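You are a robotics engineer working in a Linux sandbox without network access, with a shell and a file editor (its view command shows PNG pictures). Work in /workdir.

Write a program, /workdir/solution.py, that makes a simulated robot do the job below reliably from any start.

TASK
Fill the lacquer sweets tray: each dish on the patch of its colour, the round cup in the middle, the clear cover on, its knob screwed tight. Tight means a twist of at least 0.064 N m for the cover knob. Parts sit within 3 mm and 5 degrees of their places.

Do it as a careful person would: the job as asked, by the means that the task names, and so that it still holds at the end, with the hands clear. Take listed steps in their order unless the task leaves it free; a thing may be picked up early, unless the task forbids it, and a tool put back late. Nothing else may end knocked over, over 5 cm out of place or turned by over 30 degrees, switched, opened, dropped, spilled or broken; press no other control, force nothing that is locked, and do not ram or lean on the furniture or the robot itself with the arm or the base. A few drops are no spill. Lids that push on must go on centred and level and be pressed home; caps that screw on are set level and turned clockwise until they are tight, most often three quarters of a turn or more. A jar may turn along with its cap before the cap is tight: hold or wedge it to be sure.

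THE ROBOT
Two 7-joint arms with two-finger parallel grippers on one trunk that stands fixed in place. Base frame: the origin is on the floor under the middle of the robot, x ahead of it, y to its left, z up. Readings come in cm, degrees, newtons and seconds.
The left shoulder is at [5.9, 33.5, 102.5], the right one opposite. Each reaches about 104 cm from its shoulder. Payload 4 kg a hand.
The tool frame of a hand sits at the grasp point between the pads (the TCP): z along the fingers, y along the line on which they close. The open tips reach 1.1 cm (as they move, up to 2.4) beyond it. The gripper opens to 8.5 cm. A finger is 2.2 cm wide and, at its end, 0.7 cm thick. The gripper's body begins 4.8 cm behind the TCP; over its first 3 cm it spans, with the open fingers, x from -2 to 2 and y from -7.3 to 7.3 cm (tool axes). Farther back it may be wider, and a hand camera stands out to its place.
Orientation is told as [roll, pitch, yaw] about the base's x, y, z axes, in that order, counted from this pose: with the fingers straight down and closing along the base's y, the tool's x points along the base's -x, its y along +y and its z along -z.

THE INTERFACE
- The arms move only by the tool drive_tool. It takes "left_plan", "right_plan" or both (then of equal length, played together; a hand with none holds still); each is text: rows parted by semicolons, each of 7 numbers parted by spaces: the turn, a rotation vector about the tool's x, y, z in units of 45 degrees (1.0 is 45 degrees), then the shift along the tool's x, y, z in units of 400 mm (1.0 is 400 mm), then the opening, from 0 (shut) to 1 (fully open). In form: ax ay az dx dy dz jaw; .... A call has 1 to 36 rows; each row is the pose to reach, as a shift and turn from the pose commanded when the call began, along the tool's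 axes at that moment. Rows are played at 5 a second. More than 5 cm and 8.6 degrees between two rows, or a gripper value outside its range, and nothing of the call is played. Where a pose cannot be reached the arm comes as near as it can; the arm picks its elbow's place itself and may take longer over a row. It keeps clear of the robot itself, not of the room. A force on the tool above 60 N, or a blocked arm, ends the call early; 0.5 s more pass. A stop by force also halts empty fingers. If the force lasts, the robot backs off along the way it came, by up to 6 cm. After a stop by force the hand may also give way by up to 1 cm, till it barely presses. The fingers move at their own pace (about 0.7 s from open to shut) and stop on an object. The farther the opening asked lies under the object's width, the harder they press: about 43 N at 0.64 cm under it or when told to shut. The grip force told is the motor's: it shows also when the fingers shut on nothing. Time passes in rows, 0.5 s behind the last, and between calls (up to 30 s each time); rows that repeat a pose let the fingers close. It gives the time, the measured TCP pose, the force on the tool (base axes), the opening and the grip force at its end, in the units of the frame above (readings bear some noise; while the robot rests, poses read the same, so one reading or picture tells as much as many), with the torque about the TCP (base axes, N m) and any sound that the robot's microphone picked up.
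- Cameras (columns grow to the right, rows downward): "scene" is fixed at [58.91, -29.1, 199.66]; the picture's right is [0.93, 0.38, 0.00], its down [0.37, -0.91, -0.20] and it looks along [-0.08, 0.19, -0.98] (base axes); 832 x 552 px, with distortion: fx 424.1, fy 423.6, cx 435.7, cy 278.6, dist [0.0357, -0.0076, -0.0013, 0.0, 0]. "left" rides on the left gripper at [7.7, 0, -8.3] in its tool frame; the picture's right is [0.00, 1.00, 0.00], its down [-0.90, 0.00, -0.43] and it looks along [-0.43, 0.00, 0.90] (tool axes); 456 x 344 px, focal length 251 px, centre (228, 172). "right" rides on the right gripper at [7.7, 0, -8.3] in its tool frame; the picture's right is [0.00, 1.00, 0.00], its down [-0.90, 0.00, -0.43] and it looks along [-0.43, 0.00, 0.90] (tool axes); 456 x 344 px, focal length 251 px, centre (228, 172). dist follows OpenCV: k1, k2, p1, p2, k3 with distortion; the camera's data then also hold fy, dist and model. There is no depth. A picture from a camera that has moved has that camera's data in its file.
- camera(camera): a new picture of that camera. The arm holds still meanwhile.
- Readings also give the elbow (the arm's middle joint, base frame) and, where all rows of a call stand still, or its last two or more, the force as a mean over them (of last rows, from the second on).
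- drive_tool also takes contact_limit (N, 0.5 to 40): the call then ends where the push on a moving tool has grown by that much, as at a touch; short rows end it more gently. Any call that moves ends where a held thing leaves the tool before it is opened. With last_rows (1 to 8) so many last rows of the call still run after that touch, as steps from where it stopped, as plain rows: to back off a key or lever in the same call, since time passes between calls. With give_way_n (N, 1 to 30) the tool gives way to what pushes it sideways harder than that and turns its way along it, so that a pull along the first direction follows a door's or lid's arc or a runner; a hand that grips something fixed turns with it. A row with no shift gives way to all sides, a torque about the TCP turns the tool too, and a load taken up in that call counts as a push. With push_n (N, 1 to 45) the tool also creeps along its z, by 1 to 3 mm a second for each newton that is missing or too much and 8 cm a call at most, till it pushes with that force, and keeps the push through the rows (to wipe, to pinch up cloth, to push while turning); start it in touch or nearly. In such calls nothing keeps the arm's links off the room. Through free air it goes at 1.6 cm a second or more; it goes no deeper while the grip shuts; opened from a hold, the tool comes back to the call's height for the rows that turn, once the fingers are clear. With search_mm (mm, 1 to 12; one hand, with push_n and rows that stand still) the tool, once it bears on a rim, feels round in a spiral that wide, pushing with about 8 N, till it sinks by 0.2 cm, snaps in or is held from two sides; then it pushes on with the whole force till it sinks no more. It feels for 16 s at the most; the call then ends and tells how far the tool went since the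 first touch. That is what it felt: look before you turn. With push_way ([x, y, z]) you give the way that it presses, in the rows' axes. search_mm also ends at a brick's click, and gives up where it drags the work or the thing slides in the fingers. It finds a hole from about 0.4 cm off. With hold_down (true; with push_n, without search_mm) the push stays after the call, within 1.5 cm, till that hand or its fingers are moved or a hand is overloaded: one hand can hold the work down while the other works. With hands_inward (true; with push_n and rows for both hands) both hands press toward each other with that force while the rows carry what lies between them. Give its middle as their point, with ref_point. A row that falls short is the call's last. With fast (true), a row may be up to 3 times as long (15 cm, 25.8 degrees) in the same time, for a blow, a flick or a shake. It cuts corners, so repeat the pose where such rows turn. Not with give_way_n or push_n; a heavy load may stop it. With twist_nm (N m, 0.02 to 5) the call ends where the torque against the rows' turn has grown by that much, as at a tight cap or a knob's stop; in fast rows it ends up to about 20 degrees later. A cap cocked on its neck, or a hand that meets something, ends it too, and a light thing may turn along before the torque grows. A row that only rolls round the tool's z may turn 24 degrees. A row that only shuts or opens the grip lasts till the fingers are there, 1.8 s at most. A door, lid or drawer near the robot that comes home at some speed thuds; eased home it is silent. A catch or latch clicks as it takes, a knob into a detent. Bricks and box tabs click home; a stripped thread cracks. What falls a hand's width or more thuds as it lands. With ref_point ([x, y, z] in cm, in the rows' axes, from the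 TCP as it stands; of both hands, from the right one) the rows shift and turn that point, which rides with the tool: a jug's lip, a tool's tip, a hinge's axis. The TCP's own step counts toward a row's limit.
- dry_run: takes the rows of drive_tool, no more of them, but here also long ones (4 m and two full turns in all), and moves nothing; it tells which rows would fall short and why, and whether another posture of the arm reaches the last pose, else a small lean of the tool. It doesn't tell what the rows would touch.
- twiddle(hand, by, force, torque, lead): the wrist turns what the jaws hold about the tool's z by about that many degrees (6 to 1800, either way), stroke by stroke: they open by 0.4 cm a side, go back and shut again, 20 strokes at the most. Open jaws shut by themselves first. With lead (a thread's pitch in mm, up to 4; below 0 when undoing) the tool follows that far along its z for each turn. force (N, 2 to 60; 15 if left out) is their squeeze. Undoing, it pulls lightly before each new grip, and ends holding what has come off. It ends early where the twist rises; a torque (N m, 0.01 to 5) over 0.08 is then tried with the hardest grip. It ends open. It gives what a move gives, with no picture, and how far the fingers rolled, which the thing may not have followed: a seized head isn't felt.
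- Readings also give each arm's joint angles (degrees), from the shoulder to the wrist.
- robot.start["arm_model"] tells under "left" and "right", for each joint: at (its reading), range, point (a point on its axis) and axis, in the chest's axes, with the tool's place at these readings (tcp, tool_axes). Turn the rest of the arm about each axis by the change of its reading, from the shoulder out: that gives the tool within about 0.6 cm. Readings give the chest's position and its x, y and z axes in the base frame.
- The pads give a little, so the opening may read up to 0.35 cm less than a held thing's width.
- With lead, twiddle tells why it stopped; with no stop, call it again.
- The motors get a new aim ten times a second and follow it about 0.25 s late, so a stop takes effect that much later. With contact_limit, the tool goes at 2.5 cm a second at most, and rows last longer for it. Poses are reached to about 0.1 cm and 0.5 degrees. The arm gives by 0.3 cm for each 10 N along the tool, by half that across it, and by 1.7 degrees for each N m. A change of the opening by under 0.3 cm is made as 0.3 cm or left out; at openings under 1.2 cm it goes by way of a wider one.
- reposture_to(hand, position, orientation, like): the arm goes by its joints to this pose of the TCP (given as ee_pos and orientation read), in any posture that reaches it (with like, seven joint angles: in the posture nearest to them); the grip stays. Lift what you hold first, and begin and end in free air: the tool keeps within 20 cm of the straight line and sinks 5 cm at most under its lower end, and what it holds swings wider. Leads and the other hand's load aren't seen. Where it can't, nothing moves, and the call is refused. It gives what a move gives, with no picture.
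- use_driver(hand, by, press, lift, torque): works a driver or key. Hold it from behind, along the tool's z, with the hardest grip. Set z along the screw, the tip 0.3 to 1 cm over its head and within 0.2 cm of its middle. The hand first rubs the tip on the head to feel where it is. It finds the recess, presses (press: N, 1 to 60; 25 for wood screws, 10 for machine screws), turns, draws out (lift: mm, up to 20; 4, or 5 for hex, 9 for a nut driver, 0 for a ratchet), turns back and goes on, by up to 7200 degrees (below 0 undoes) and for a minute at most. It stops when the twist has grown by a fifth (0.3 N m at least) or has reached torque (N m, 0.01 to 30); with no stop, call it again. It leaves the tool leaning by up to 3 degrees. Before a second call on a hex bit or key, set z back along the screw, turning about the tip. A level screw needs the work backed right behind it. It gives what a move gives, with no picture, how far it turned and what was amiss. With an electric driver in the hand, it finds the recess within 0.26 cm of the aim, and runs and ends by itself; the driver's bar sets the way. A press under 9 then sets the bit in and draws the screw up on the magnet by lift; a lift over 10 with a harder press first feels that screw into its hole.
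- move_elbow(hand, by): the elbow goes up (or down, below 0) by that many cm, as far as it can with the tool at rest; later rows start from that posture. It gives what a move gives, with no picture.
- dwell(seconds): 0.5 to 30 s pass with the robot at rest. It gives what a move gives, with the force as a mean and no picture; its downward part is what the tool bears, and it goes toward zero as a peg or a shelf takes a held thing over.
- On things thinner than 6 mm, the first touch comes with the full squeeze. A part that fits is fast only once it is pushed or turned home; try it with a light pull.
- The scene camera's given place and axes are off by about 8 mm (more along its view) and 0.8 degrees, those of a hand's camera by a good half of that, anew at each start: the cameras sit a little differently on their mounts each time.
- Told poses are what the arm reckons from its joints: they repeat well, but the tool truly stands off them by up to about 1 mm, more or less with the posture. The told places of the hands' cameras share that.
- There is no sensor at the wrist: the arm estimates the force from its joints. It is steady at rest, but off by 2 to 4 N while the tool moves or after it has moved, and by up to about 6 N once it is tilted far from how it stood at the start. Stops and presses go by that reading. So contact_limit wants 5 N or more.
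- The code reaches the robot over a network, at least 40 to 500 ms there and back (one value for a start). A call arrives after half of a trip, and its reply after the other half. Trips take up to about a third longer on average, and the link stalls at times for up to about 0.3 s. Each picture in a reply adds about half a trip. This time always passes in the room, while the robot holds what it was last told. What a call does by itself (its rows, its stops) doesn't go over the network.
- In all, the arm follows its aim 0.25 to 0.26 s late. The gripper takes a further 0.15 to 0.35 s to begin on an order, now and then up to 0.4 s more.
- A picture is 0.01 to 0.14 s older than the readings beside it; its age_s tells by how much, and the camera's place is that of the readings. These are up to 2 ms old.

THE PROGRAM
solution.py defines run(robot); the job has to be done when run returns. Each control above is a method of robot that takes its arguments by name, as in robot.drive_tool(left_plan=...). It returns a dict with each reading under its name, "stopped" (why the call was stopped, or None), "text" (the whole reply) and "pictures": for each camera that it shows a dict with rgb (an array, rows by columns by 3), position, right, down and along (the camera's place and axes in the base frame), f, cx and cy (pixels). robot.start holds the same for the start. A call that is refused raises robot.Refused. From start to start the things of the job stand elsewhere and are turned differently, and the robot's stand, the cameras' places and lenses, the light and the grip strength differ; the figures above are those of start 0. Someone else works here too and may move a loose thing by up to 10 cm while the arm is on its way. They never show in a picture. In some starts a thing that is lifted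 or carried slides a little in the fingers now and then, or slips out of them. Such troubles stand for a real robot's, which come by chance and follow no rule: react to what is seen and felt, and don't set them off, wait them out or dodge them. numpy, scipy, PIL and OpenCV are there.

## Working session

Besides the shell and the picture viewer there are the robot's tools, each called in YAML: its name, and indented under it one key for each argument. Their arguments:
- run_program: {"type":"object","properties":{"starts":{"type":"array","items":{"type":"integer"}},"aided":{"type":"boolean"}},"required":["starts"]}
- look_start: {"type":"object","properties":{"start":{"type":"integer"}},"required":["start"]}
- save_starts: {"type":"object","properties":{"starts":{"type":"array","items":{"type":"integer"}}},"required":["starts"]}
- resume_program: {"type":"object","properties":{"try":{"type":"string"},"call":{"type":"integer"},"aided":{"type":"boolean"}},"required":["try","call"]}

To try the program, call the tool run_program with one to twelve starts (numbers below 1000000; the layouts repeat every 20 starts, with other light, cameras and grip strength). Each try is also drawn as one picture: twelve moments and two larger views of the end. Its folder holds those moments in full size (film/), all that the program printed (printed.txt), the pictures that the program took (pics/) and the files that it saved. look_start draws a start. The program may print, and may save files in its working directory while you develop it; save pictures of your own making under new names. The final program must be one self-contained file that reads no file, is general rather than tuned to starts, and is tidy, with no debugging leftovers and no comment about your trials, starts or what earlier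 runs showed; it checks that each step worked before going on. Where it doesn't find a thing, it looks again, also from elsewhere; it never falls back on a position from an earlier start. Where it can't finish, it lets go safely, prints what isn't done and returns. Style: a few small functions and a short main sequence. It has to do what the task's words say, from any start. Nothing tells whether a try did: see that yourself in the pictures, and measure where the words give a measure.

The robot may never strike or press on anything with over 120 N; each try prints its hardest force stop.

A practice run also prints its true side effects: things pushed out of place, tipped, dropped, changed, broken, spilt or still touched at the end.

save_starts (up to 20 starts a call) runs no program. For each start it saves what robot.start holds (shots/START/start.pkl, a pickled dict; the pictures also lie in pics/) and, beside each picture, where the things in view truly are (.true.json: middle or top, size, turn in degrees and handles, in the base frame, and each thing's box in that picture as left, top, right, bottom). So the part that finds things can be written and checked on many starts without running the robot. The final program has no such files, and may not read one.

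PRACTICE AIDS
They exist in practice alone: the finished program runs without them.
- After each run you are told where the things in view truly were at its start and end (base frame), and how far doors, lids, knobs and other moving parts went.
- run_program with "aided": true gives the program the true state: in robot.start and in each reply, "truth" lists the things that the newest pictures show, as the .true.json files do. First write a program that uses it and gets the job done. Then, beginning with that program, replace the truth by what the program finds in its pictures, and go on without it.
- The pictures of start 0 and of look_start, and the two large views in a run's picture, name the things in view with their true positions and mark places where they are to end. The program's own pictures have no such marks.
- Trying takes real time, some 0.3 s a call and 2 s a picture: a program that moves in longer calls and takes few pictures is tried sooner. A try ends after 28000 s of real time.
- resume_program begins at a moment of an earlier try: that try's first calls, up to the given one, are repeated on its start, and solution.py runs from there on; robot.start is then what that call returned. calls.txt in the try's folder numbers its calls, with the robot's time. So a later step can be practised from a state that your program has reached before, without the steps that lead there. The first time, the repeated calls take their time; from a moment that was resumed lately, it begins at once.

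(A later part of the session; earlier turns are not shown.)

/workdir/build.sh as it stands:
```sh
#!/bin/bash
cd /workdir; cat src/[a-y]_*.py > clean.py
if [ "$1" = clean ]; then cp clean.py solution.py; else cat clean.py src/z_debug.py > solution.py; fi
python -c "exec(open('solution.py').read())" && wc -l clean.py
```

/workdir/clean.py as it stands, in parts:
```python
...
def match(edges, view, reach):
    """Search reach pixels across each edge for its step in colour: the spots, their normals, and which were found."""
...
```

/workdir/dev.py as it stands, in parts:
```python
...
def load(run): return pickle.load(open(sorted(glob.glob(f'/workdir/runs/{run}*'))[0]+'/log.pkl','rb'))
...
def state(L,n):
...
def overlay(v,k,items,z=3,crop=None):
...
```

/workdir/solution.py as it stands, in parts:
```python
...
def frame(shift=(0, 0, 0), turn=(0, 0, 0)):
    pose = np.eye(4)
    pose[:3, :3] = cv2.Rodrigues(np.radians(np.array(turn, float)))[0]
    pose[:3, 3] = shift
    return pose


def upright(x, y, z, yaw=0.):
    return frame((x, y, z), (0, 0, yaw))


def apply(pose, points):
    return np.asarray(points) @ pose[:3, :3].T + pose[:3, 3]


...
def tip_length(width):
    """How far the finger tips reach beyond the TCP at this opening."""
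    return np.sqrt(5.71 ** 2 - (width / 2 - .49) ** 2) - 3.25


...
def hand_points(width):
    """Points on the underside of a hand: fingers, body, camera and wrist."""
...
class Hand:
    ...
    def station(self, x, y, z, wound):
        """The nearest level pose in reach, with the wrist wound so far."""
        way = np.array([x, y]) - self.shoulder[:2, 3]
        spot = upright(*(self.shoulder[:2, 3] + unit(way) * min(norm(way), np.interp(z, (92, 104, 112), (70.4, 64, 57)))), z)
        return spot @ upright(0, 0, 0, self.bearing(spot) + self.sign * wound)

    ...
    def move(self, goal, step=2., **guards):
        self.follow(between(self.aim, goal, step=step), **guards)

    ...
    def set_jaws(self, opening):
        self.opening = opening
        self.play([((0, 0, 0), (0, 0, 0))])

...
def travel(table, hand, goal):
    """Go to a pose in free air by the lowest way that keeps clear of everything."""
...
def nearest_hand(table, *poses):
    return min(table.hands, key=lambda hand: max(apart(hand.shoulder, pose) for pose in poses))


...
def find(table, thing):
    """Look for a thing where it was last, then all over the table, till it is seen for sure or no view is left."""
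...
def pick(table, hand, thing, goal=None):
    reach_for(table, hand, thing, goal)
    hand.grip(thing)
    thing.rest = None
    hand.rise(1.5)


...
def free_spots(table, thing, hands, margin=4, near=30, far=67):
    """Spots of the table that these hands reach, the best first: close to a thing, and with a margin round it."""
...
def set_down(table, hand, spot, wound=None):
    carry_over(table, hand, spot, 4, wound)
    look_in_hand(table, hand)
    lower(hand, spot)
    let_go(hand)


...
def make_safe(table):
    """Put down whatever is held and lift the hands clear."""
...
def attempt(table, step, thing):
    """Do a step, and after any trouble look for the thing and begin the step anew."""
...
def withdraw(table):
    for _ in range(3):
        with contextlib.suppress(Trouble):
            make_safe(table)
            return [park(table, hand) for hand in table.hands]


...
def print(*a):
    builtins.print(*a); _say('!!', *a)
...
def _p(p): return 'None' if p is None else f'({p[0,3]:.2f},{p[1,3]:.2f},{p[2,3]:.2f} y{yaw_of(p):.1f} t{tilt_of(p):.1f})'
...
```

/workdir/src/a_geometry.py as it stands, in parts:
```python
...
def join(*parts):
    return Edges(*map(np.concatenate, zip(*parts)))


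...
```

```bash
cd /workdir; cut -c1-170 runs/046_start106/debug.txt | grep -v "search green dish.* 0\.[0-3]"
```

```text
> find  green dish
  1 t253.0 l n5 (65.52,7.92,98.94 y-152.3 t0.4) w231 j [27, 52, 16, 35, -13, 94, -45] jaw 5.66 0.1 F[0.8, -1.4, -0.6] Tz 0.0   
  2 LOOK left
     search green dish0 (65.55,7.88,83.44 y-66.0 t2.3) 0.92
     search green dish90 (65.81,8.15,82.80 y-36.3 t0.0) 0.45
     search green dish-90 (65.76,8.18,82.80 y144.3 t0.0) 0.42
> bring  green dish
> review  green dish
  3 t257.7 l n6 (62.95,13.08,98.98 y-149.0 t0.0) w230 j [26, 44, 17, 52, -12, 85, -44] jaw 5.66 0.0 F[0.6, -0.8, -0.9] Tz -0.18   
  4 LOOK left
     search tray0 (62.97,13.09,82.00 y177.7 t0.0) 1.00
     seated? green dish (-0.04,-0.39,0.30 y-4.6 t3.6) 0.98
  5 t259.7 l n6 (62.98,13.06,103.92 y-149.1 t0.0) w230 j [25, 44, 17, 43, -12, 94, -44] jaw 5.66 0.1 F[0.6, -1.4, 0.0] Tz -0.09   
  6 LOOK left
     search tray0 (62.95,13.07,82.00 y177.6 t0.0) 0.99
     seated? green dish (0.03,-0.29,0.00 y-2.9 t0.0) 0.87
  7 t264.5 l n20 (62.94,13.05,99.93 y-29.0 t0.1) w350 j [35, 47, 42, 51, -29, 90, -155] jaw 5.66 0.1 F[0.4, -1.2, -0.3] Tz -0.04   
  8 t265.2 l n1 (62.95,13.05,99.94 y-29.2 t0.1) w350 j [35, 47, 42, 51, -29, 90, -155] jaw 5.66 0.0 F[0.4, -1.2, -0.2] Tz -0.05   
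  9 LOOK left
     search tray0 (62.96,13.10,82.00 y177.8 t0.0) 0.99
     seated? green dish (0.10,-0.16,0.00 y-3.9 t0.0) 0.85
  10 t270.0 l n20 (62.97,13.08,100.02 y-162.9 t0.3) w217 j [25, 44, 15, 50, -10, 88, -31] jaw 5.66 0.0 F[1.1, -0.6, -0.1] Tz 0.03   
  11 t273.4 l n14 (62.94,13.12,99.98 y101.0 t0.2) w120 j [17, 44, -6, 50, 4, 86, 58] jaw 5.66 0.1 F[0.9, -0.7, 0.0] Tz 0.02   
  12 LOOK left
     search tray0 (62.93,13.10,82.00 y177.8 t0.0) 1.00
     seated? green dish (-0.25,-0.40,0.54 y-4.7 t5.6) 1.00
   < review False gre(0.10,-0.12,0.64 y-3.8 t2.3)
> pick  left green dish
  13 t277.6 l n17 (65.48,8.00,89.96 y24.0 t0.1) w47 j [16, 55, -20, 48, 16, 79, 125] jaw 6.76 0.1 F[0.7, 0.3, 2.8] Tz -0.06   
  14 LOOK left
     search green dish0 (65.05,7.86,83.15 y-66.4 t4.4) 1.00
  15 t280.9 l n4 (65.17,7.87,89.80 y23.6 t0.1) w47 j [16, 55, -20, 49, 17, 78, 125] jaw 6.76 0.0 F[0.5, 0.0, 1.2] Tz -0.07   
  16 LOOK left
     search green dish0 (65.47,7.92,82.80 y-65.5 t0.0) 0.86
  17 t283.6 l n1 (65.46,7.93,89.55 y24.6 t0.1) w48 j [16, 55, -20, 49, 16, 78, 125] jaw 6.76 0.1 F[0.2, -1.0, 0.5] Tz 0.03   
  18 t286.4 l n11 (65.49,7.96,86.33 y24.6 t0.1) w48 j [16, 57, -19, 52, 17, 74, 124] jaw 6.76 0.0 F[0.2, -1.0, 0.3] Tz 0.09 {'contact_limit': 7}  
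  19 t287.8 l n1 (65.45,7.90,86.39 y24.6 t0.2) w48 j [15, 57, -20, 51, 17, 74, 124] jaw 5.78 36.1 F[0.6, -0.6, 0.4] Tz 0.01   
  20 t288.5 l n1 (65.41,7.92,87.78 y24.6 t0.2) w48 j [16, 56, -20, 50, 17, 76, 124] jaw 5.78 36.3 F[1.1, -0.4, -0.2] Tz -0.12   
> set_on  left tray 
  21 t289.3 l n1 (65.37,7.92,89.61 y24.5 t0.2) w48 j [16, 55, -20, 49, 16, 78, 125] jaw 5.78 36.2 F[1.4, -1.0, -0.4] Tz -0.04   
  22 t290.7 l n4 (65.61,7.98,90.47 y27.7 t0.1) w51 j [16, 55, -19, 47, 16, 80, 122] jaw 5.78 36.2 F[1.2, -0.1, 0.8] Tz -0.06   
  23 LOOK left
     hold (0.04,0.02,-3.59 y-90.1 t0.2) -> (-0.30,0.07,-3.26 y-90.5 t4.0) [-3.74  1.69 -0.44]
     search tray0 (62.92,13.11,82.00 y177.7 t0.0) 0.94
> lower left 
  24 t291.7 l n1 (65.76,8.16,90.53 y28.1 t4.0) w51 j [16, 52, -19, 54, 17, 73, 120] jaw 5.78 35.8 F[2.3, 1.6, -0.6] Tz -0.04   
  25 t294.3 l n10 (65.65,8.07,87.64 y28.0 t3.9) w51 j [16, 53, -18, 57, 18, 69, 119] jaw 5.78 35.7 F[1.0, 0.2, -1.0] Tz 0.0 {'contact_limit': 6}  
   < lower 1.5648865388887288
  26 LOOK left
     hold (-0.30,0.07,-3.26 y-90.5 t4.0) -> (-0.29,0.07,-3.28 y-90.4 t4.0) [-0.    0.    0.14]
     search tray0 (62.94,13.10,82.00 y177.7 t0.0) 0.81
> lower left 
  27 t295.3 l n1 (65.66,8.03,87.70 y28.0 t3.9) w51 j [16, 53, -18, 57, 18, 69, 119] jaw 5.78 36.1 F[1.0, 0.2, -1.0] Tz -0.01   
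  28 t299.2 l n18 (65.67,8.08,86.09 y28.1 t4.0) w51 j [16, 54, -18, 58, 18, 67, 119] jaw 5.78 36.3 F[0.6, 0.4, 2.1] Tz -0.13 {'contact_limit': 6} stopped in row 17 (left 
   < lower -0.004178516711931479
   < set_on 0.004178516711931479
> let_go left
  29 t300.4 l n1 (65.67,8.08,86.09 y28.1 t4.0) w51 j [16, 54, -18, 58, 18, 67, 119] jaw 6.84 0.0 F[0.6, 0.2, 1.6] Tz -0.13   
  30 t301.7 l n3 (65.38,8.06,91.08 y28.0 t4.1) w51 j [16, 51, -19, 54, 17, 73, 120] jaw 6.84 0.1 F[-0.2, -0.6, -0.6] Tz -0.01   
> review  green dish
  31 t303.7 l n7 (62.92,13.14,98.99 y31.4 t0.1) w51 j [11, 45, -20, 51, 14, 86, 122] jaw 6.8 0.0 F[1.2, 0.1, 1.1] Tz 0.06   
  32 LOOK left
     search tray0 (62.92,13.09,82.00 y177.8 t0.0) 0.99
     seated? green dish (-0.00,0.00,0.00 y-0.2 t0.0) 0.95
   < review True gre(-0.00,0.00,0.00 y-0.2 t0.0)
!! brought
> make_safe 
  33 t308.5 l n20 (39.94,43.97,107.99 y46.4 t0.1) w29 j [-28, 7, -12, 93, 1, 80, 150] jaw 6.84 0.1 F[1.1, -0.2, -0.1] Tz -0.03   
  34 t309.7 l n3 (40.03,43.94,107.99 y32.2 t0.1) w15 j [-29, 7, -13, 93, 2, 80, 164] jaw 6.84 0.1 F[0.7, -0.2, 0.7] Tz 0.04   
cpu 7.511666728 calls 34 looks 10
tray (62.92,13.09,82.00 y177.8 t0.0)
red dish (66.58,32.41,82.00 y68.2 t0.0)
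yellow dish (51.74,41.08,82.00 y38.8 t0.0)
green dish (65.59,8.02,82.80 y-62.5 t0.0)
pink dish (52.45,30.29,82.00 y-102.5 t0.0)
blue dish (63.50,45.37,82.00 y160.2 t0.0)
purple dish (60.32,18.11,82.80 y117.5 t0.0)
cup (65.52,-15.52,82.00 y0.0 t0.0)
cover (58.42,-32.40,82.00 y0.0 t0.0)
knob (60.43,-8.98,82.00 y0.0 t0.0)
```

View /workdir/runs/046_start106/film.png

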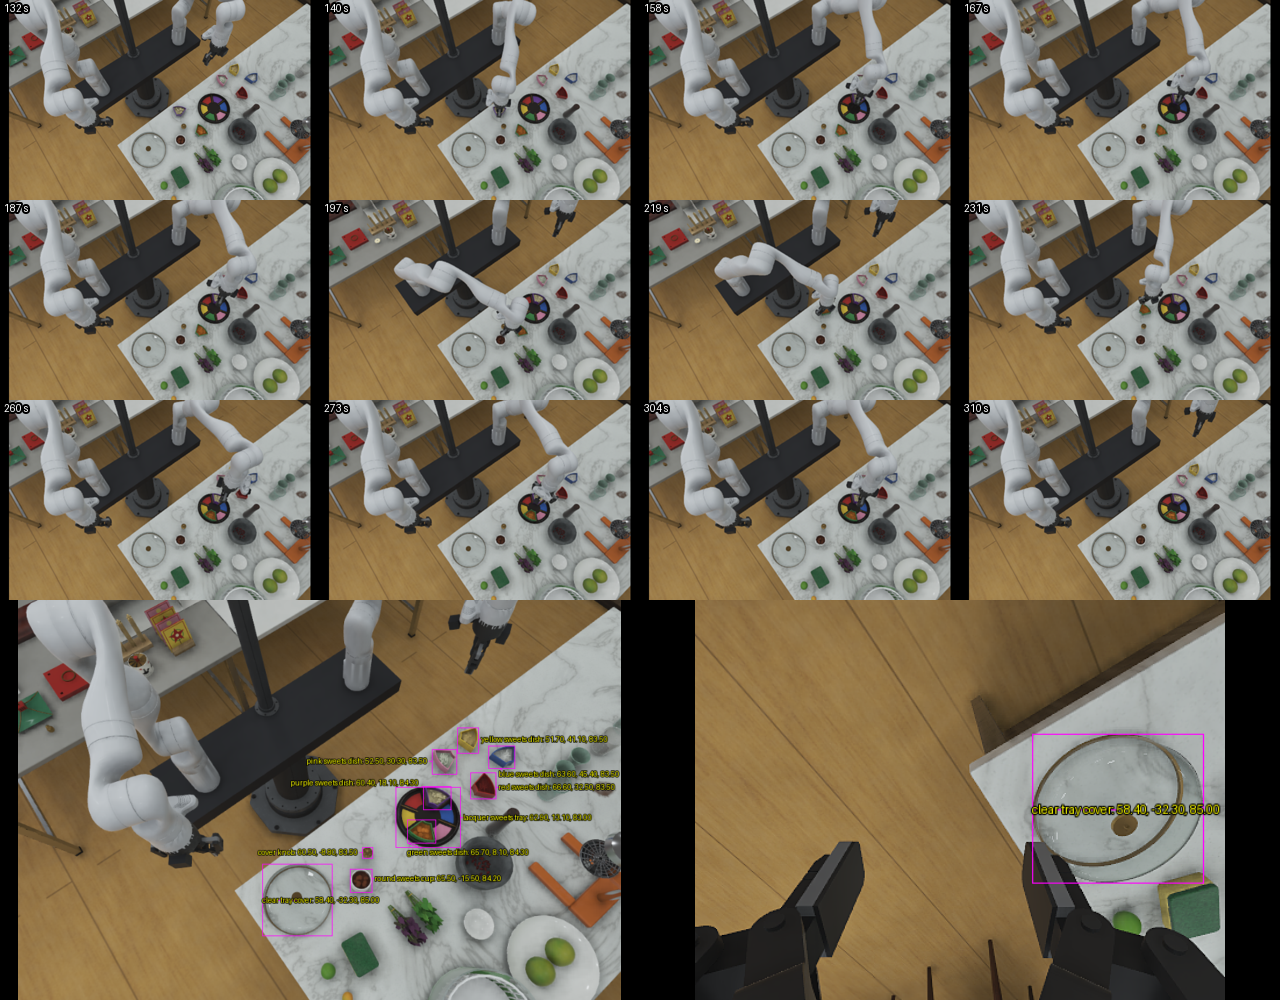

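```bash
cd /workdir; cat > b16.py <<'E'
def body(table, robot):
    def stage(table, thing):
        hand = nearest_hand(table, thing.pose)
        pick(table, hand, thing, thing.pose)
        obstacles, W = table.obstacles(thing), 8.1
        def leaning(spot, lean, z): return spot @ frame((0, 0, z), (0, lean, 0)) @ upright(0, 0, tip_length(W) - .5)
        def room(spot):
            points = [apply(leaning(spot, lean, 1.3), hand_points(8.5)) for lean in (-28, 62)]
            return min(obstacles.query(np.vstack(points))[0].min(), obstacles.query(spot[:3, 3])[0] - thing.radius - 2, 3)
        places = free_spots(table, thing, [hand], 12, 48, 60)[:400:3]
        spot = max((hand.station(*place, wound) for place in places for wound in (110, 90, 250, 270)), key=room)
        set_down(table, hand, spot @ upright(1.8, 0, 0, 180))
        hand.opening = 8.5
        travel(table, hand, leaning(spot, 0, 10))
        hand.move(leaning(spot, 62, 10))
        hand.move(leaning(spot, 62, 1.5), .3, contact_limit=7)
        hand.set_jaws(7.2)
        for lean in (62, -28): hand.move(leaning(spot, lean, 4.6))
        hand.move(leaning(spot, -28, .9), .12, contact_limit=6)
        hand.set_jaws(8.5)
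        hand.move(leaning(spot, -28, 10)); hand.move(leaning(spot, 0, 10))
        print('staged', thing.name, _p(spot @ upright(0, 0, 0, 90)))
        thing.pose = spot @ upright(2, 3, 0, 50)
    for thing in [t for t in table.dishes if t.name.split()[0] in NAMES]:
        try:
            attempt(table, stage, thing)
            find(table, thing)
            attempt(table, bring, thing)
            print('brought')
        except Trouble as t: print('FAILED', t); make_safe(table)
    withdraw(table)
NAMES = ('red', 'yellow', 'green', 'pink', 'blue', 'purple')
E
grep -n "^> bring" -B4 -A6 runs/044_start106/debug.txt | head -24 | cut -c1-120; sed -n 54,62p runs/044_start106/calls.txt; tail -30 runs/045_start106/solution.py | cut -c1-100 | head -5; head -8 runs/045_start106/debug.txt | cut -c1-150
```

```text
146-  56 t129.2 r n13 (39.99,-44.03,107.97 y-32.0 t0.3) w15 j [-21, 7, -3, 93, 0, 80, 166] jaw 8.51 0.0 F[-1.2, 1.6, 1.1
147-  57 t132.4 l n13 (44.94,22.00,105.99 y3.9 t0.2) w20 j [-16, 18, -42, 88, 12, 79, 148] jaw 8.51 0.0 F[0.7, -1.6, 0.2
148-  58 LOOK left
149-     search knob0 (60.43,-8.98,82.00 y0.0 t0.0) 1.00
150:> bring  purple dish
151-> pick  left purple dish
152-  59 t137.2 l n20 (51.46,-4.72,88.48 y16.1 t0.3) w56 j [25, 50, -31, 66, 25, 70, 109] jaw 6.65 0.0 F[0.2, -0.3, 0.9]
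153-  60 t138.8 l n5 (51.44,-4.75,88.45 y45.2 t0.1) w85 j [28, 48, -24, 67, 19, 69, 83] jaw 6.65 0.0 F[0.7, -1.8, -1.4] 
154-  61 LOOK left
155-     search purple dish0 (51.57,-4.87,82.00 y135.0 t0.0) 1.00
156-  62 t139.8 l n1 (51.52,-4.82,88.38 y45.1 t0.1) w85 j [28, 49, -24, 66, 19, 69, 83] jaw 6.65 0.1 F[1.6, -0.8, 1.0] T
--
183-  77 LOOK left
184-     search tray0 (62.93,13.08,82.00 y177.8 t0.0) 1.00
185-     seated? purple dish (-0.08,0.01,0.00 y-0.4 t0.0) 0.96
186-   < review True pur(-0.08,0.01,0.00 y-0.4 t0.0)
187:> bring  green dish
188-> pick  right green dish
189-  78 t167.4 l n20 (39.92,43.97,108.02 y39.6 t0.0) w22 j [-40, 8, -25, 93, 3, 80, 155] jaw 6.8 0.1 F[1.5, 0.5, 0.5] T
190-  79 t168.3 l n2 (39.92,43.96,107.95 y32.4 t0.1) w15 j [-40, 8, -26, 93, 3, 80, 162] jaw 6.8 0.1 F[1.4, -1.8, 0.2] T
191-  80 t173.7 r n20 (64.40,-8.58,91.31 y5.1 t0.2) w18 j [16, 52, -17, 52, 14, 78, 156] jaw 6.65 0.1 F[-2.0, -0.2, 0.5]
192-  81 t175.2 r n5 (68.20,-2.93,88.55 y4.2 t0.1) w22 j [22, 65, -16, 29, 14, 88, 154] jaw 6.65 0.0 F[-0.4, 0.0, 1.7] T
193-  82 LOOK right
--
54 125.8 s drive_tool
55 125.9 s camera
56 129.2 s drive_tool
57 132.4 s drive_tool
58 132.5 s camera
59 137.2 s drive_tool
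60 138.8 s drive_tool
61 138.9 s camera
62 139.8 s drive_tool
_init = Table.__init__
def _dinit(self, robot): _init(self, robot); _LOG['table'] = self
Table.__init__ = _dinit
_run = run
def run(robot):
> bring  purple dish
> pick  left purple dish
  1 t137.1 l n20 (51.49,-4.76,88.45 y16.5 t0.1) w56 j [25, 50, -31, 66, 25, 70, 108] jaw 6.65 0.1 F[1.1, -0.8, 1.3] Tz 0.03   
  2 t138.7 l n5 (51.46,-4.76,88.43 y44.7 t0.3) w84 j [28, 49, -25, 66, 19, 69, 83] jaw 6.65 0.1 F[0.6, -1.2, -0.9] Tz -0.11   
  3 LOOK left
     search purple dish0 (51.58,-4.91,82.00 y135.0 t0.0) 1.00
  4 t139.8 l n1 (51.47,-4.87,88.43 y45.2 t0.3) w85 j [28, 49, -24, 66, 19, 69, 83] jaw 6.65 0.0 F[1.3, -0.2, 1.3] Tz -0.08   
  5 t142.3 l n10 (51.55,-4.89,85.51 y45.1 t0.3) w85 j [28, 51, -24, 68, 20, 65, 82] jaw 6.65 0.1 F[2.0, 0.1, 0.9] Tz 0.01 {'contact_limit': 7}  
```

```bash
cd /workdir; python mkresume.py 044_start106 59 b16.py
```

```text
1156 clean.py
```

resume_program:
  try: "044_start106"
  call: 58

```text
start 106: the program ran to its end; ended at 1305 s after 569 calls; force stops 0; side effects: none; picture: runs/047_start106/film.png
truly, at the start (base frame, cm): lacquer sweets tray middle [62.9, 13.1, 83.0], turned 88.0 degrees; red sweets dish middle [66.6, 32.5, 83.5], turned -22.0 degrees; yellow sweets dish middle [51.7, 41.1, 83.5], turned -50.0 degrees; green sweets dish middle [68.6, -3.2, 83.5], turned 5.0 degrees; pink sweets dish middle [52.5, 30.3, 83.5], turned 168.0 degrees; blue sweets dish middle [63.6, 45.4, 83.5], turned 71.0 degrees; purple sweets dish middle [51.7, -4.9, 83.5], turned 45.0 degrees; round sweets cup middle [65.5, -15.5, 84.2], turned -90.0 degrees; clear tray cover middle [58.4, -32.3, 85.0], turned -23.0 degrees; cover knob middle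 [60.5, -8.8, 83.5], turned 68.0 degrees; pestle middle [78.0, 25.0, 90.0], turned -90.0 degrees
truly, at the end (base frame, cm): lacquer sweets tray middle [62.6, 13.1, 83.0], turned 88.0 degrees; red sweets dish middle [57.1, 13.3, 84.3], turned 88.0 degrees; yellow sweets dish middle [59.7, 8.3, 84.3], turned 148.0 degrees; green sweets dish middle [65.4, 8.1, 84.3], turned -152.0 degrees; pink sweets dish middle [68.4, 12.9, 84.3], turned -92.0 degrees; blue sweets dish middle [65.7, 17.9, 84.3], turned -32.0 degrees; purple sweets dish middle [60.0, 18.2, 84.3], turned 29.0 degrees; round sweets cup middle [65.5, -15.5, 84.2], turned -90.0 degrees; clear tray cover middle [58.4, -32.3, 85.0], turned -23.0 degrees; cover knob middle [60.5, -8.8, 83.5], turned 68.0 degrees
truly, parts that move: citrus press ram slides from 0 (shut) to 70 (open) mm: 0 at the start, 0 to 0 on the way, 0 at the end
staged red dish (52.00,61.00,82.00 y-129.2 t0.0)
brought
staged yellow dish (52.00,62.00,82.00 y-128.3 t0.0)
brought
staged green dish (51.00,-16.00,82.00 y-158.8 t0.0)
Trouble: the fingers did not get round the green dish
Trouble: the fingers did not get round the green dish
brought
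staged pink dish (52.00,62.00,82.00 y-128.3 t0.0)
Trouble: the pink dish slipped out of the fingers
Trouble: the pink dish slipped out of the fingers
brought
staged blue dish (62.00,44.00,82.00 y-149.3 t0.0)
brought
staged purple dish (48.00,-3.00,82.00 y15.9 t0.0)
brought
```

```bash
cd /workdir; python - <<'E'
import re
best=None;out=[]
def flush():
    global best
    if best: out.append('      best '+best[1]); best=None
for l in open('runs/047_start106/debug.txt'):
    l=l.rstrip()
    m=re.match(r'\s+search (\w+ dish\S+) (\(.*\)) ([\d.]+)',l)
    if m:
        if not best or float(m[3])>best[0]: best=(float(m[3]),l.strip()[7:])
        continue
    flush()
    if l.startswith('!!') or re.match(r'> (turn_over|find|pick|set_aside)',l): out.append(l[:90])
    elif 'LOOK' in l: out.append(l[:20])
    elif 'stopped' in l and 'contact_limit\': 7' in l: out.append(l[:50]+' STOP')
s='\n'.join(out); s=re.sub(r'LOOK (\w)\w+\n +best',r'L\1',s); s=re.sub(r'\n +\d+ LOOK \w+(?=\n)','',s)
print(s)
E
```

```text
> pick  left red dish
  4 Ll red dish0 (66.63,32.56,82.00 y68.4 t0.0) 1.00
!! staged red dish (52.00,61.00,82.00 y-129.2 t0.0)
> find  red dish
  31 Ll red dish0 (49.52,63.04,82.00 y-27.9 t0.0) 1.00
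> pick  left red dish
  33 Ll red dish0 (49.50,63.03,82.00 y-28.2 t0.0) 1.00
!! brought
> pick  left yellow dish
  53 Ll yellow dish0 (51.70,41.20,82.00 y39.8 t0.0) 1.00
!! staged yellow dish (52.00,62.00,82.00 y-128.3 t0.0)
> find  yellow dish
  80 Ll yellow dish-90 (52.00,62.09,82.00 y50.7 t0.0) 0.64
  82 Ll yellow dish90 (51.99,62.06,82.00 y-129.8 t0.0) 0.78
> pick  left yellow dish
  84 Ll yellow dish-90 (51.94,62.04,82.00 y49.4 t0.0) 0.65
  87 Ll yellow dish-90 (52.11,61.97,82.00 y53.3 t0.0) 0.67
> turn_over  left
> pick  left yellow dish
  116 Ll yellow dish0 (50.56,62.90,82.00 y-33.2 t0.0) 1.00
  118 Ll yellow dish0 (50.56,62.91,82.00 y-33.0 t0.0) 1.00
!! brought
> pick  right green dish
  140 Lr green dish0 (68.61,-3.05,82.00 y94.4 t0.0) 0.98
  158 t479.2 r n9 (50.75,-15.34,85.69 y111.2 t61.4 STOP
!! staged green dish (51.00,-16.00,82.00 y-158.8 t0.0)
> find  green dish
  168 Lr green dish0 (47.97,-9.88,82.00 y-69.9 t0.0) 1.00
> pick  left green dish
  174 Ll green dish0 (47.76,-9.84,82.00 y-70.3 t0.0) 1.00
  176 t526.5 l n10 (47.79,-9.90,86.71 y19.8 t0.2)  STOP
  179 Ll green dish0 (47.77,-9.84,82.00 y-70.3 t0.0) 0.97
  181 t534.6 l n10 (47.80,-9.85,86.68 y19.8 t0.4)  STOP
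  184 Ll green dish0 (47.76,-9.84,82.00 y-70.3 t0.0) 0.97
  186 t542.7 l n10 (47.76,-9.85,86.73 y19.8 t0.2)  STOP
  189 Ll green dish0 (47.78,-9.83,82.00 y-70.4 t0.0) 0.95
  191 t551.0 l n10 (47.76,-9.82,86.66 y19.3 t0.3)  STOP
  194 Ll green dish0 (47.77,-9.84,82.00 y-70.4 t0.0) 0.97
  196 t558.4 l n10 (47.78,-9.85,86.72 y19.8 t0.2)  STOP
  199 Ll green dish0 (47.75,-9.85,82.00 y-70.4 t0.0) 0.97
  201 t566.3 l n10 (47.71,-9.86,86.68 y19.3 t0.3)  STOP
!! Trouble: the fingers did not get round the green dish
> find  green dish
  205 Ll green dish0 (47.79,-9.82,82.00 y-70.2 t0.0) 0.97
> pick  left green dish
  207 Ll green dish0 (47.80,-9.83,82.00 y-70.4 t0.0) 0.95
  209 t581.0 l n10 (47.81,-9.90,86.69 y20.0 t0.2)  STOP
  212 Ll green dish0 (47.78,-9.84,82.00 y-70.3 t0.0) 0.97
  214 t588.9 l n10 (47.78,-9.78,86.68 y19.4 t0.3)  STOP
  217 Ll green dish0 (47.77,-9.85,82.00 y-70.4 t0.0) 0.95
  219 t596.8 l n10 (47.78,-9.88,86.70 y19.9 t0.2)  STOP
  222 Ll green dish0 (47.78,-9.83,82.00 y-70.3 t0.0) 0.97
  224 t604.8 l n10 (47.76,-9.88,86.67 y19.4 t0.3)  STOP
  227 Ll green dish0 (47.77,-9.85,82.00 y-70.3 t0.0) 0.97
  229 t612.7 l n10 (47.78,-9.84,86.70 y19.9 t0.1)  STOP
  232 Ll green dish0 (47.76,-9.85,82.00 y-70.3 t0.0) 0.97
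  234 t620.7 l n10 (47.79,-9.82,86.69 y19.9 t0.1)  STOP
!! Trouble: the fingers did not get round the green dish
> find  green dish
  238 Ll green dish0 (47.81,-9.87,82.00 y-70.2 t0.0) 1.00
> pick  left green dish
  240 Ll green dish0 (47.78,-9.83,82.00 y-70.4 t0.0) 0.95
  242 t635.8 l n10 (47.71,-9.85,86.66 y19.4 t0.1)  STOP
  245 Ll green dish0 (47.76,-9.83,82.00 y-70.3 t0.0) 0.97
  247 t643.8 l n10 (47.72,-9.81,86.67 y19.9 t0.1)  STOP
  250 Ll green dish0 (47.78,-9.85,82.00 y-70.3 t0.0) 0.95
  252 t651.6 l n10 (47.85,-9.86,86.67 y19.4 t0.2)  STOP
  255 Ll green dish0 (47.78,-9.82,82.00 y-70.4 t0.0) 0.97
  257 t659.5 l n10 (47.74,-9.84,86.55 y19.9 t0.3)  STOP
  260 Ll green dish0 (47.80,-9.84,82.00 y-70.4 t0.0) 0.97
  262 t667.6 l n10 (47.83,-9.80,86.64 y19.5 t0.1)  STOP
  265 Ll green dish0 (47.76,-9.83,82.00 y-70.3 t0.0) 0.95
!! brought
> pick  left pink dish
  284 Ll pink dish0 (52.51,30.29,82.00 y-102.5 t0.0) 1.00
!! staged pink dish (52.00,62.00,82.00 y-128.3 t0.0)
> find  pink dish
  310 Ll pink dish90 (51.96,62.06,82.00 y-127.9 t0.0) 0.77
> pick  left pink dish
  312 Ll pink dish90 (51.95,62.06,82.00 y-127.2 t0.0) 0.68
> turn_over  left
!! Trouble: the pink dish slipped out of the fingers
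> find  pink dish
  335 Ll pink dish0 (47.17,65.08,82.00 y-8.4 t0.0) 1.00
> pick  left pink dish
  337 Ll pink dish0 (47.15,65.02,82.00 y-8.2 t0.0) 0.92
!! Trouble: the pink dish slipped out of the fingers
> find  pink dish
  345 Ll pink dish0 (47.17,65.24,82.00 y-10.1 t0.0) 1.00
> pick  left pink dish
  347 Ll pink dish0 (47.16,65.19,82.00 y-10.2 t0.0) 0.93
> pick  left pink dish
  369 Ll pink dish0 (68.21,12.85,82.80 y-2.1 t0.0) 1.00
!! brought
> pick  left blue dish
  388 Ll blue dish0 (63.50,45.38,82.00 y160.7 t0.0) 1.00
!! staged blue dish (62.00,44.00,82.00 y-149.3 t0.0)
> find  blue dish
  415 Ll blue dish90 (62.03,44.03,82.00 y-149.9 t0.0) 0.61
  417 Ll blue dish90 (62.02,44.01,82.00 y-150.0 t0.0) 0.76
> pick  left blue dish
  419 Ll blue dish90 (61.94,43.99,82.00 y-151.1 t0.0) 0.66
> turn_over  left
> pick  left blue dish
  446 Ll blue dish0 (60.91,45.20,82.00 y-53.8 t0.0) 1.00
  448 Ll blue dish0 (60.84,45.24,82.00 y-53.8 t0.0) 1.00
!! brought
> pick  right purple dish
  473 Lr purple dish0 (51.95,-4.76,82.00 y135.1 t0.0) 0.98
!! staged purple dish (48.00,-3.00,82.00 y15.9 t0.0)
> find  purple dish
  499 Lr purple dish-90 (48.08,-2.89,82.00 y-163.0 t0.0) 0.73
  501 Lr purple dish90 (48.15,-2.90,82.00 y17.1 t0.0) 0.57
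  504 Lr purple dish90 (48.02,-2.86,82.00 y-164.6 t0.0) 0.64
  506 Lr purple dish90 (48.23,-2.84,82.00 y-164.9 t0.0) 0.62
  512 Ll purple dish-90 (47.98,-3.03,82.00 y-160.0 t0.0) 0.75
> pick  left purple dish
  515 Ll purple dish90 (47.96,-2.91,82.00 y14.3 t0.0) 0.58
  517 Ll purple dish-90 (47.98,-2.90,82.00 y-166.0 t0.0) 0.55
  519 Ll purple dish90 (47.99,-2.89,82.00 y14.0 t0.0) 0.55
> turn_over  left
> pick  left purple dish
  548 Ll purple dish0 (53.51,39.55,82.00 y-70.3 t0.0) 1.00
  550 Ll purple dish0 (53.55,39.61,82.00 y-70.3 t0.0) 1.00
!! brought
```

View /workdir/runs/047_start106/film.png

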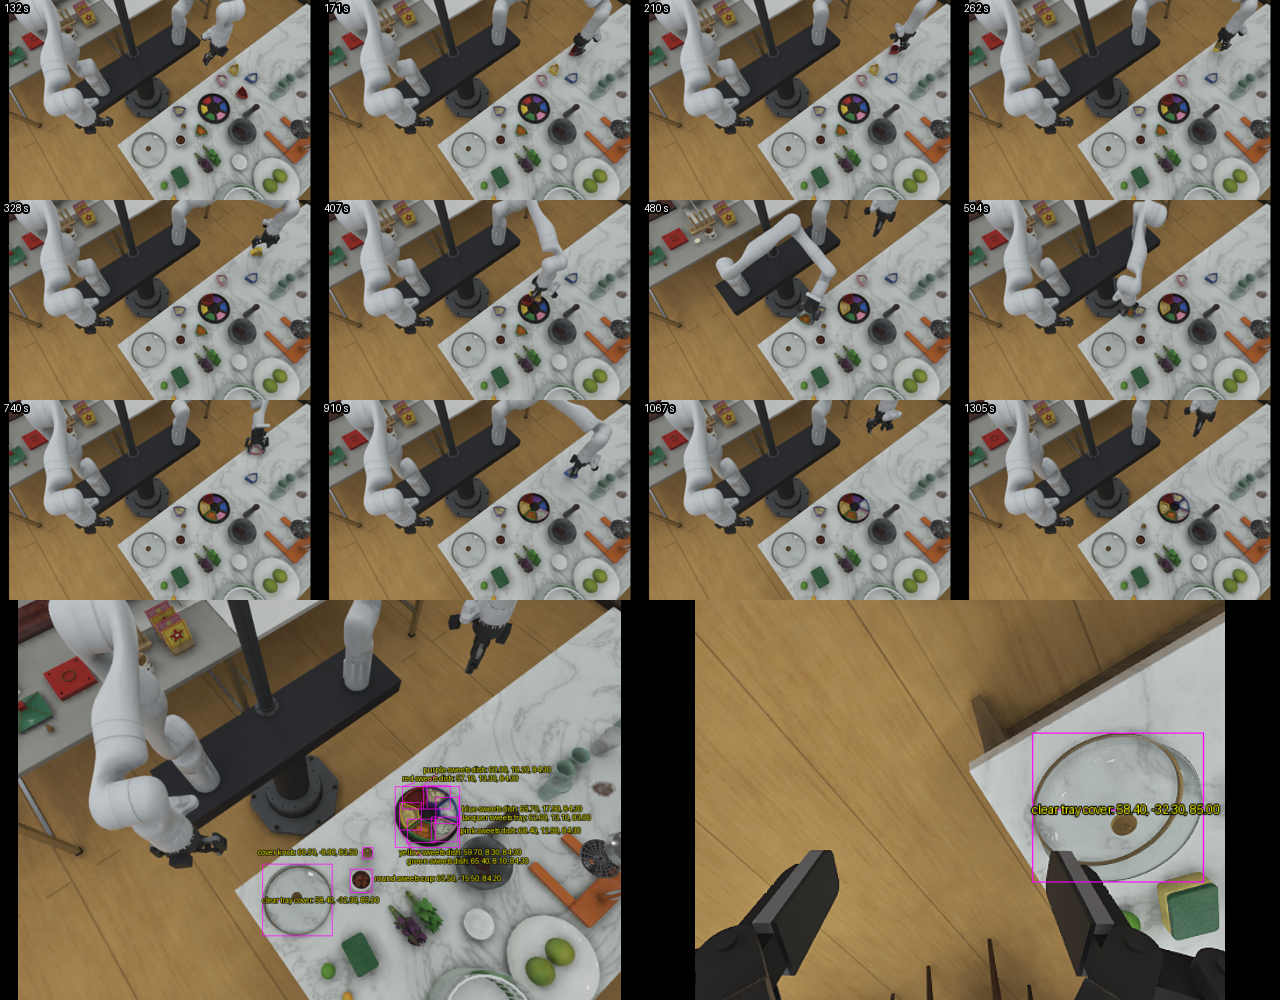

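```bash
cd /workdir; grep -v "search" runs/047_start106/debug.txt | awk '$1>=154 && $1<=187 || $1>=260 && $1<=270' | cut -c1-330; cat > t_g.py <<'E'
from dev import *
L=load('047'); ims=[]
for n in (168,174,179,265):
    t,v,k=state(L,n); g=t.dishes[2]; ims.append(overlay(v,k,[],z=2))
cv2.imwrite('v/s.png',np.vstack([np.hstack(ims[:2]),np.hstack(ims[2:])]))
E
rm -f v/s.png; python t_g.py
```

```text
  154 t466.7 r n3 (50.35,-14.21,90.64 y-158.3 t0.9) w182 j [39, 32, 24, 93, -14, 58, 11] jaw 6.8 0.1 F[-0.9, -0.4, 0.0] Tz -0.01   
  155 t470.5 r n16 (51.03,-16.02,92.68 y111.0 t0.1) w270 j [50, 35, 47, 91, -27, 66, -65] jaw 8.51 0.0 F[0.0, -0.5, 1.3] Tz 0.18   
  156 t472.9 r n9 (50.77,-15.42,92.42 y111.2 t62.2) w271 j [83, 68, 68, 84, 1, 70, -101] jaw 8.51 0.2 F[0.9, -0.3, 0.3] Tz -0.06   
  157 t477.5 r n20 (50.71,-15.44,86.43 y111.2 t62.0) w271 j [82, 74, 64, 85, -2, 66, -104] jaw 8.51 0.0 F[0.3, -0.2, -1.4] Tz 0.06 {'contact_limit': 7}  
  158 t479.2 r n9 (50.75,-15.34,85.69 y111.2 t61.4) w271 j [82, 74, 64, 85, -2, 66, -104] jaw 8.51 0.1 F[-0.7, -0.6, 1.0] Tz 0.02 {'contact_limit': 7} stopped in row 6 (right hand): the force on the tool changed by as much as was asked; the commanded pose now lies on the row's line, as far along as t 
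  159 t480.4 r n1 (50.73,-15.34,85.75 y111.1 t61.8) w271 j [82, 74, 64, 84, -2, 66, -104] jaw 8.13 33.5 F[0.3, 0.6, 1.5] Tz -0.11   
  160 t481.2 r n1 (50.77,-15.48,86.86 y111.3 t62.5) w271 j [82, 74, 65, 84, -1, 67, -104] jaw 8.13 33.8 F[-0.3, 0.4, -2.0] Tz -0.09   
  161 t484.4 r n13 (51.15,-16.24,87.27 y111.4 t27.5) w270 j [20, 41, 26, 92, -45, 71, -43] jaw 7.18 0.1 F[-1.0, -0.1, 0.2] Tz 0.13  stopped in row 13 (right hand): the held thing left the tool; the commanded pose is now the measured one 
  162 t488.9 r n20 (51.13,-16.21,84.94 y111.4 t27.5) w270 j [19, 43, 26, 93, -46, 68, -41] jaw 7.18 0.0 F[-2.3, 0.4, 1.4] Tz 0.09 {'contact_limit': 6}  
  163 t492.0 r n12 (51.18,-16.32,83.99 y111.4 t27.9) w269 j [19, 44, 25, 94, -47, 67, -40] jaw 7.18 0.1 F[-1.9, 0.8, 2.0] Tz 0.13 {'contact_limit': 6} stopped in row 12 (right hand): the force on the tool changed by as much as was asked; the commanded pose now lies on the row's line, as far along as  
  164 t493.2 r n1 (51.08,-16.26,83.98 y111.4 t27.9) w270 j [19, 44, 25, 94, -47, 67, -40] jaw 8.51 0.0 F[-1.1, 0.5, 1.7] Tz 0.16   
  165 t494.8 r n5 (51.07,-16.37,92.60 y111.2 t28.2) w270 j [20, 36, 27, 89, -42, 77, -48] jaw 8.51 0.1 F[-2.4, -0.3, 0.3] Tz -0.04   
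  166 t496.1 r n4 (50.98,-16.11,92.77 y110.9 t0.1) w270 j [44, 32, 37, 91, -21, 64, -71] jaw 8.51 0.2 F[-0.7, -0.6, 0.2] Tz 0.19   
  167 t497.9 r n6 (47.51,-15.19,98.96 y113.3 t0.2) w270 j [49, 25, 38, 90, -16, 71, -75] jaw 8.51 0.1 F[0.8, -0.6, 0.3] Tz 0.04   
  168 LOOK right
  169 t505.8 r n20 (40.00,-43.98,107.95 y116.2 t0.1) w227 j [25, 8, 50, 95, -6, 81, -38] jaw 8.51 0.0 F[0.9, -0.9, 0.8] Tz 0.17   
  170 t510.4 r n20 (40.04,-44.00,107.93 y-97.7 t0.2) w81 j [13, 7, 35, 94, -4, 80, 105] jaw 8.51 0.1 F[-0.7, 0.6, 1.6] Tz 0.06   
  171 t512.9 r n10 (39.99,-44.01,107.99 y-32.2 t0.2) w15 j [6, 6, 28, 94, -3, 80, 170] jaw 8.51 0.0 F[-1.5, 0.7, 0.6] Tz 0.14   
  172 t517.7 l n20 (46.36,1.35,92.57 y-17.1 t0.1) w21 j [19, 38, -32, 82, 21, 66, 143] jaw 6.69 0.1 F[0.0, -0.3, -0.5] Tz 0.04   
  173 t520.9 l n13 (48.09,-9.85,88.56 y20.3 t0.2) w66 j [36, 49, -20, 64, 16, 70, 104] jaw 6.69 0.0 F[1.1, 0.1, 1.2] Tz 0.02   
  174 LOOK left
  175 t523.9 l n1 (47.87,-9.87,88.57 y19.8 t0.2) w65 j [36, 49, -20, 64, 16, 70, 105] jaw 6.69 0.0 F[-0.4, 0.1, 2.8] Tz -0.06   
  176 t526.5 l n10 (47.79,-9.90,86.71 y19.8 t0.2) w65 j [36, 50, -20, 66, 16, 67, 104] jaw 6.69 0.2 F[-0.3, -1.3, 1.8] Tz -0.01 {'contact_limit': 7} stopped in row 10 (left hand): the force on the tool changed by as much as was asked; the commanded pose now lies on the row's line, as far along as t 
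  177 t527.5 l n2 (47.80,-9.86,89.60 y19.8 t0.2) w65 j [36, 48, -21, 64, 16, 71, 105] jaw 6.69 0.1 F[-1.2, -0.3, 1.2] Tz -0.09   
  178 t529.0 l n4 (47.79,-9.80,88.42 y19.8 t0.3) w65 j [36, 49, -20, 65, 16, 69, 104] jaw 6.69 0.0 F[0.6, -0.1, 1.4] Tz -0.02   
  179 LOOK left
  180 t532.2 l n1 (47.79,-9.81,88.43 y19.8 t0.3) w65 j [36, 49, -20, 65, 16, 69, 104] jaw 6.69 0.1 F[0.7, -0.1, 1.4] Tz -0.05   
  181 t534.6 l n10 (47.80,-9.85,86.68 y19.8 t0.4) w65 j [36, 50, -20, 66, 17, 67, 104] jaw 6.73 0.6 F[0.1, -0.6, 3.1] Tz -0.03 {'contact_limit': 7} stopped in row 9 (left hand): the force on the tool changed by as much as was asked; the commanded pose now lies on the row's line, as far along as th 
  182 t535.8 l n2 (47.73,-9.84,89.58 y19.2 t0.3) w65 j [36, 48, -21, 64, 16, 71, 105] jaw 6.69 0.0 F[0.1, -0.5, 0.2] Tz 0.02   
  183 t537.2 l n4 (47.72,-9.77,88.45 y19.3 t0.4) w65 j [36, 49, -21, 65, 16, 69, 105] jaw 6.69 0.0 F[0.7, -0.8, 1.1] Tz -0.01   
  184 LOOK left
  185 t540.3 l n1 (47.81,-9.83,88.43 y19.8 t0.4) w65 j [36, 49, -21, 65, 16, 69, 104] jaw 6.69 0.0 F[0.4, 0.1, -0.1] Tz 0.01   
  186 t542.7 l n10 (47.76,-9.85,86.73 y19.8 t0.2) w65 j [36, 50, -21, 66, 17, 67, 104] jaw 6.73 0.3 F[0.3, 0.0, 1.8] Tz -0.04 {'contact_limit': 7} stopped in row 9 (left hand): the force on the tool changed by as much as was asked; the commanded pose now lies on the row's line, as far along as th 
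  187 t543.7 l n2 (47.72,-9.79,89.61 y19.8 t0.4) w65 j [36, 48, -21, 64, 16, 70, 104] jaw 6.69 0.1 F[-0.4, 0.0, 0.3] Tz -0.05   
  260 LOOK left
  261 t665.1 l n1 (47.81,-9.87,88.49 y19.4 t0.4) w65 j [34, 49, -25, 65, 20, 70, 103] jaw 6.69 0.0 F[-2.3, -0.2, 1.6] Tz 0.15   
  262 t667.6 l n10 (47.83,-9.80,86.64 y19.5 t0.1) w65 j [34, 51, -24, 66, 20, 68, 102] jaw 6.73 0.6 F[0.5, -0.8, 2.7] Tz 0.0 {'contact_limit': 7} stopped in row 10 (left hand): the force on the tool changed by as much as was asked; the commanded pose now lies on the row's line, as far along as t 
  263 t668.6 l n2 (47.80,-9.78,89.52 y19.5 t0.1) w65 j [34, 49, -25, 64, 20, 71, 103] jaw 6.69 0.0 F[0.3, -0.7, -1.1] Tz -0.14   
  264 t670.0 l n4 (47.77,-9.85,88.51 y19.5 t0.1) w65 j [34, 49, -25, 65, 20, 70, 102] jaw 6.69 0.0 F[0.2, -0.1, -0.1] Tz 0.11   
  265 LOOK left
  266 t673.2 l n1 (47.77,-9.85,88.52 y19.5 t0.1) w65 j [34, 49, -25, 65, 20, 70, 102] jaw 6.69 0.1 F[0.2, -0.2, 0.0] Tz 0.11   
  267 t675.8 l n10 (47.70,-9.87,85.52 y19.8 t0.2) w65 j [34, 51, -24, 66, 21, 66, 102] jaw 6.69 0.0 F[0.5, -0.4, 0.3] Tz -0.02 {'contact_limit': 7}  
  268 t677.2 l n1 (47.71,-9.87,85.55 y19.8 t0.2) w65 j [34, 51, -24, 66, 21, 67, 102] jaw 5.74 34.8 F[0.3, -1.0, 1.3] Tz 0.0   
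  269 t678.0 l n1 (47.69,-9.84,87.02 y19.9 t0.3) w66 j [34, 50, -25, 65, 20, 68, 102] jaw 5.74 34.4 F[0.8, -1.0, -0.7] Tz -0.05   
  270 t679.0 l n2 (47.74,-9.80,90.52 y19.8 t0.3) w65 j [34, 49, -25, 62, 20, 73, 103] jaw 5.74 34.1 F[0.0, 0.1, -1.4] Tz -0.06   
```

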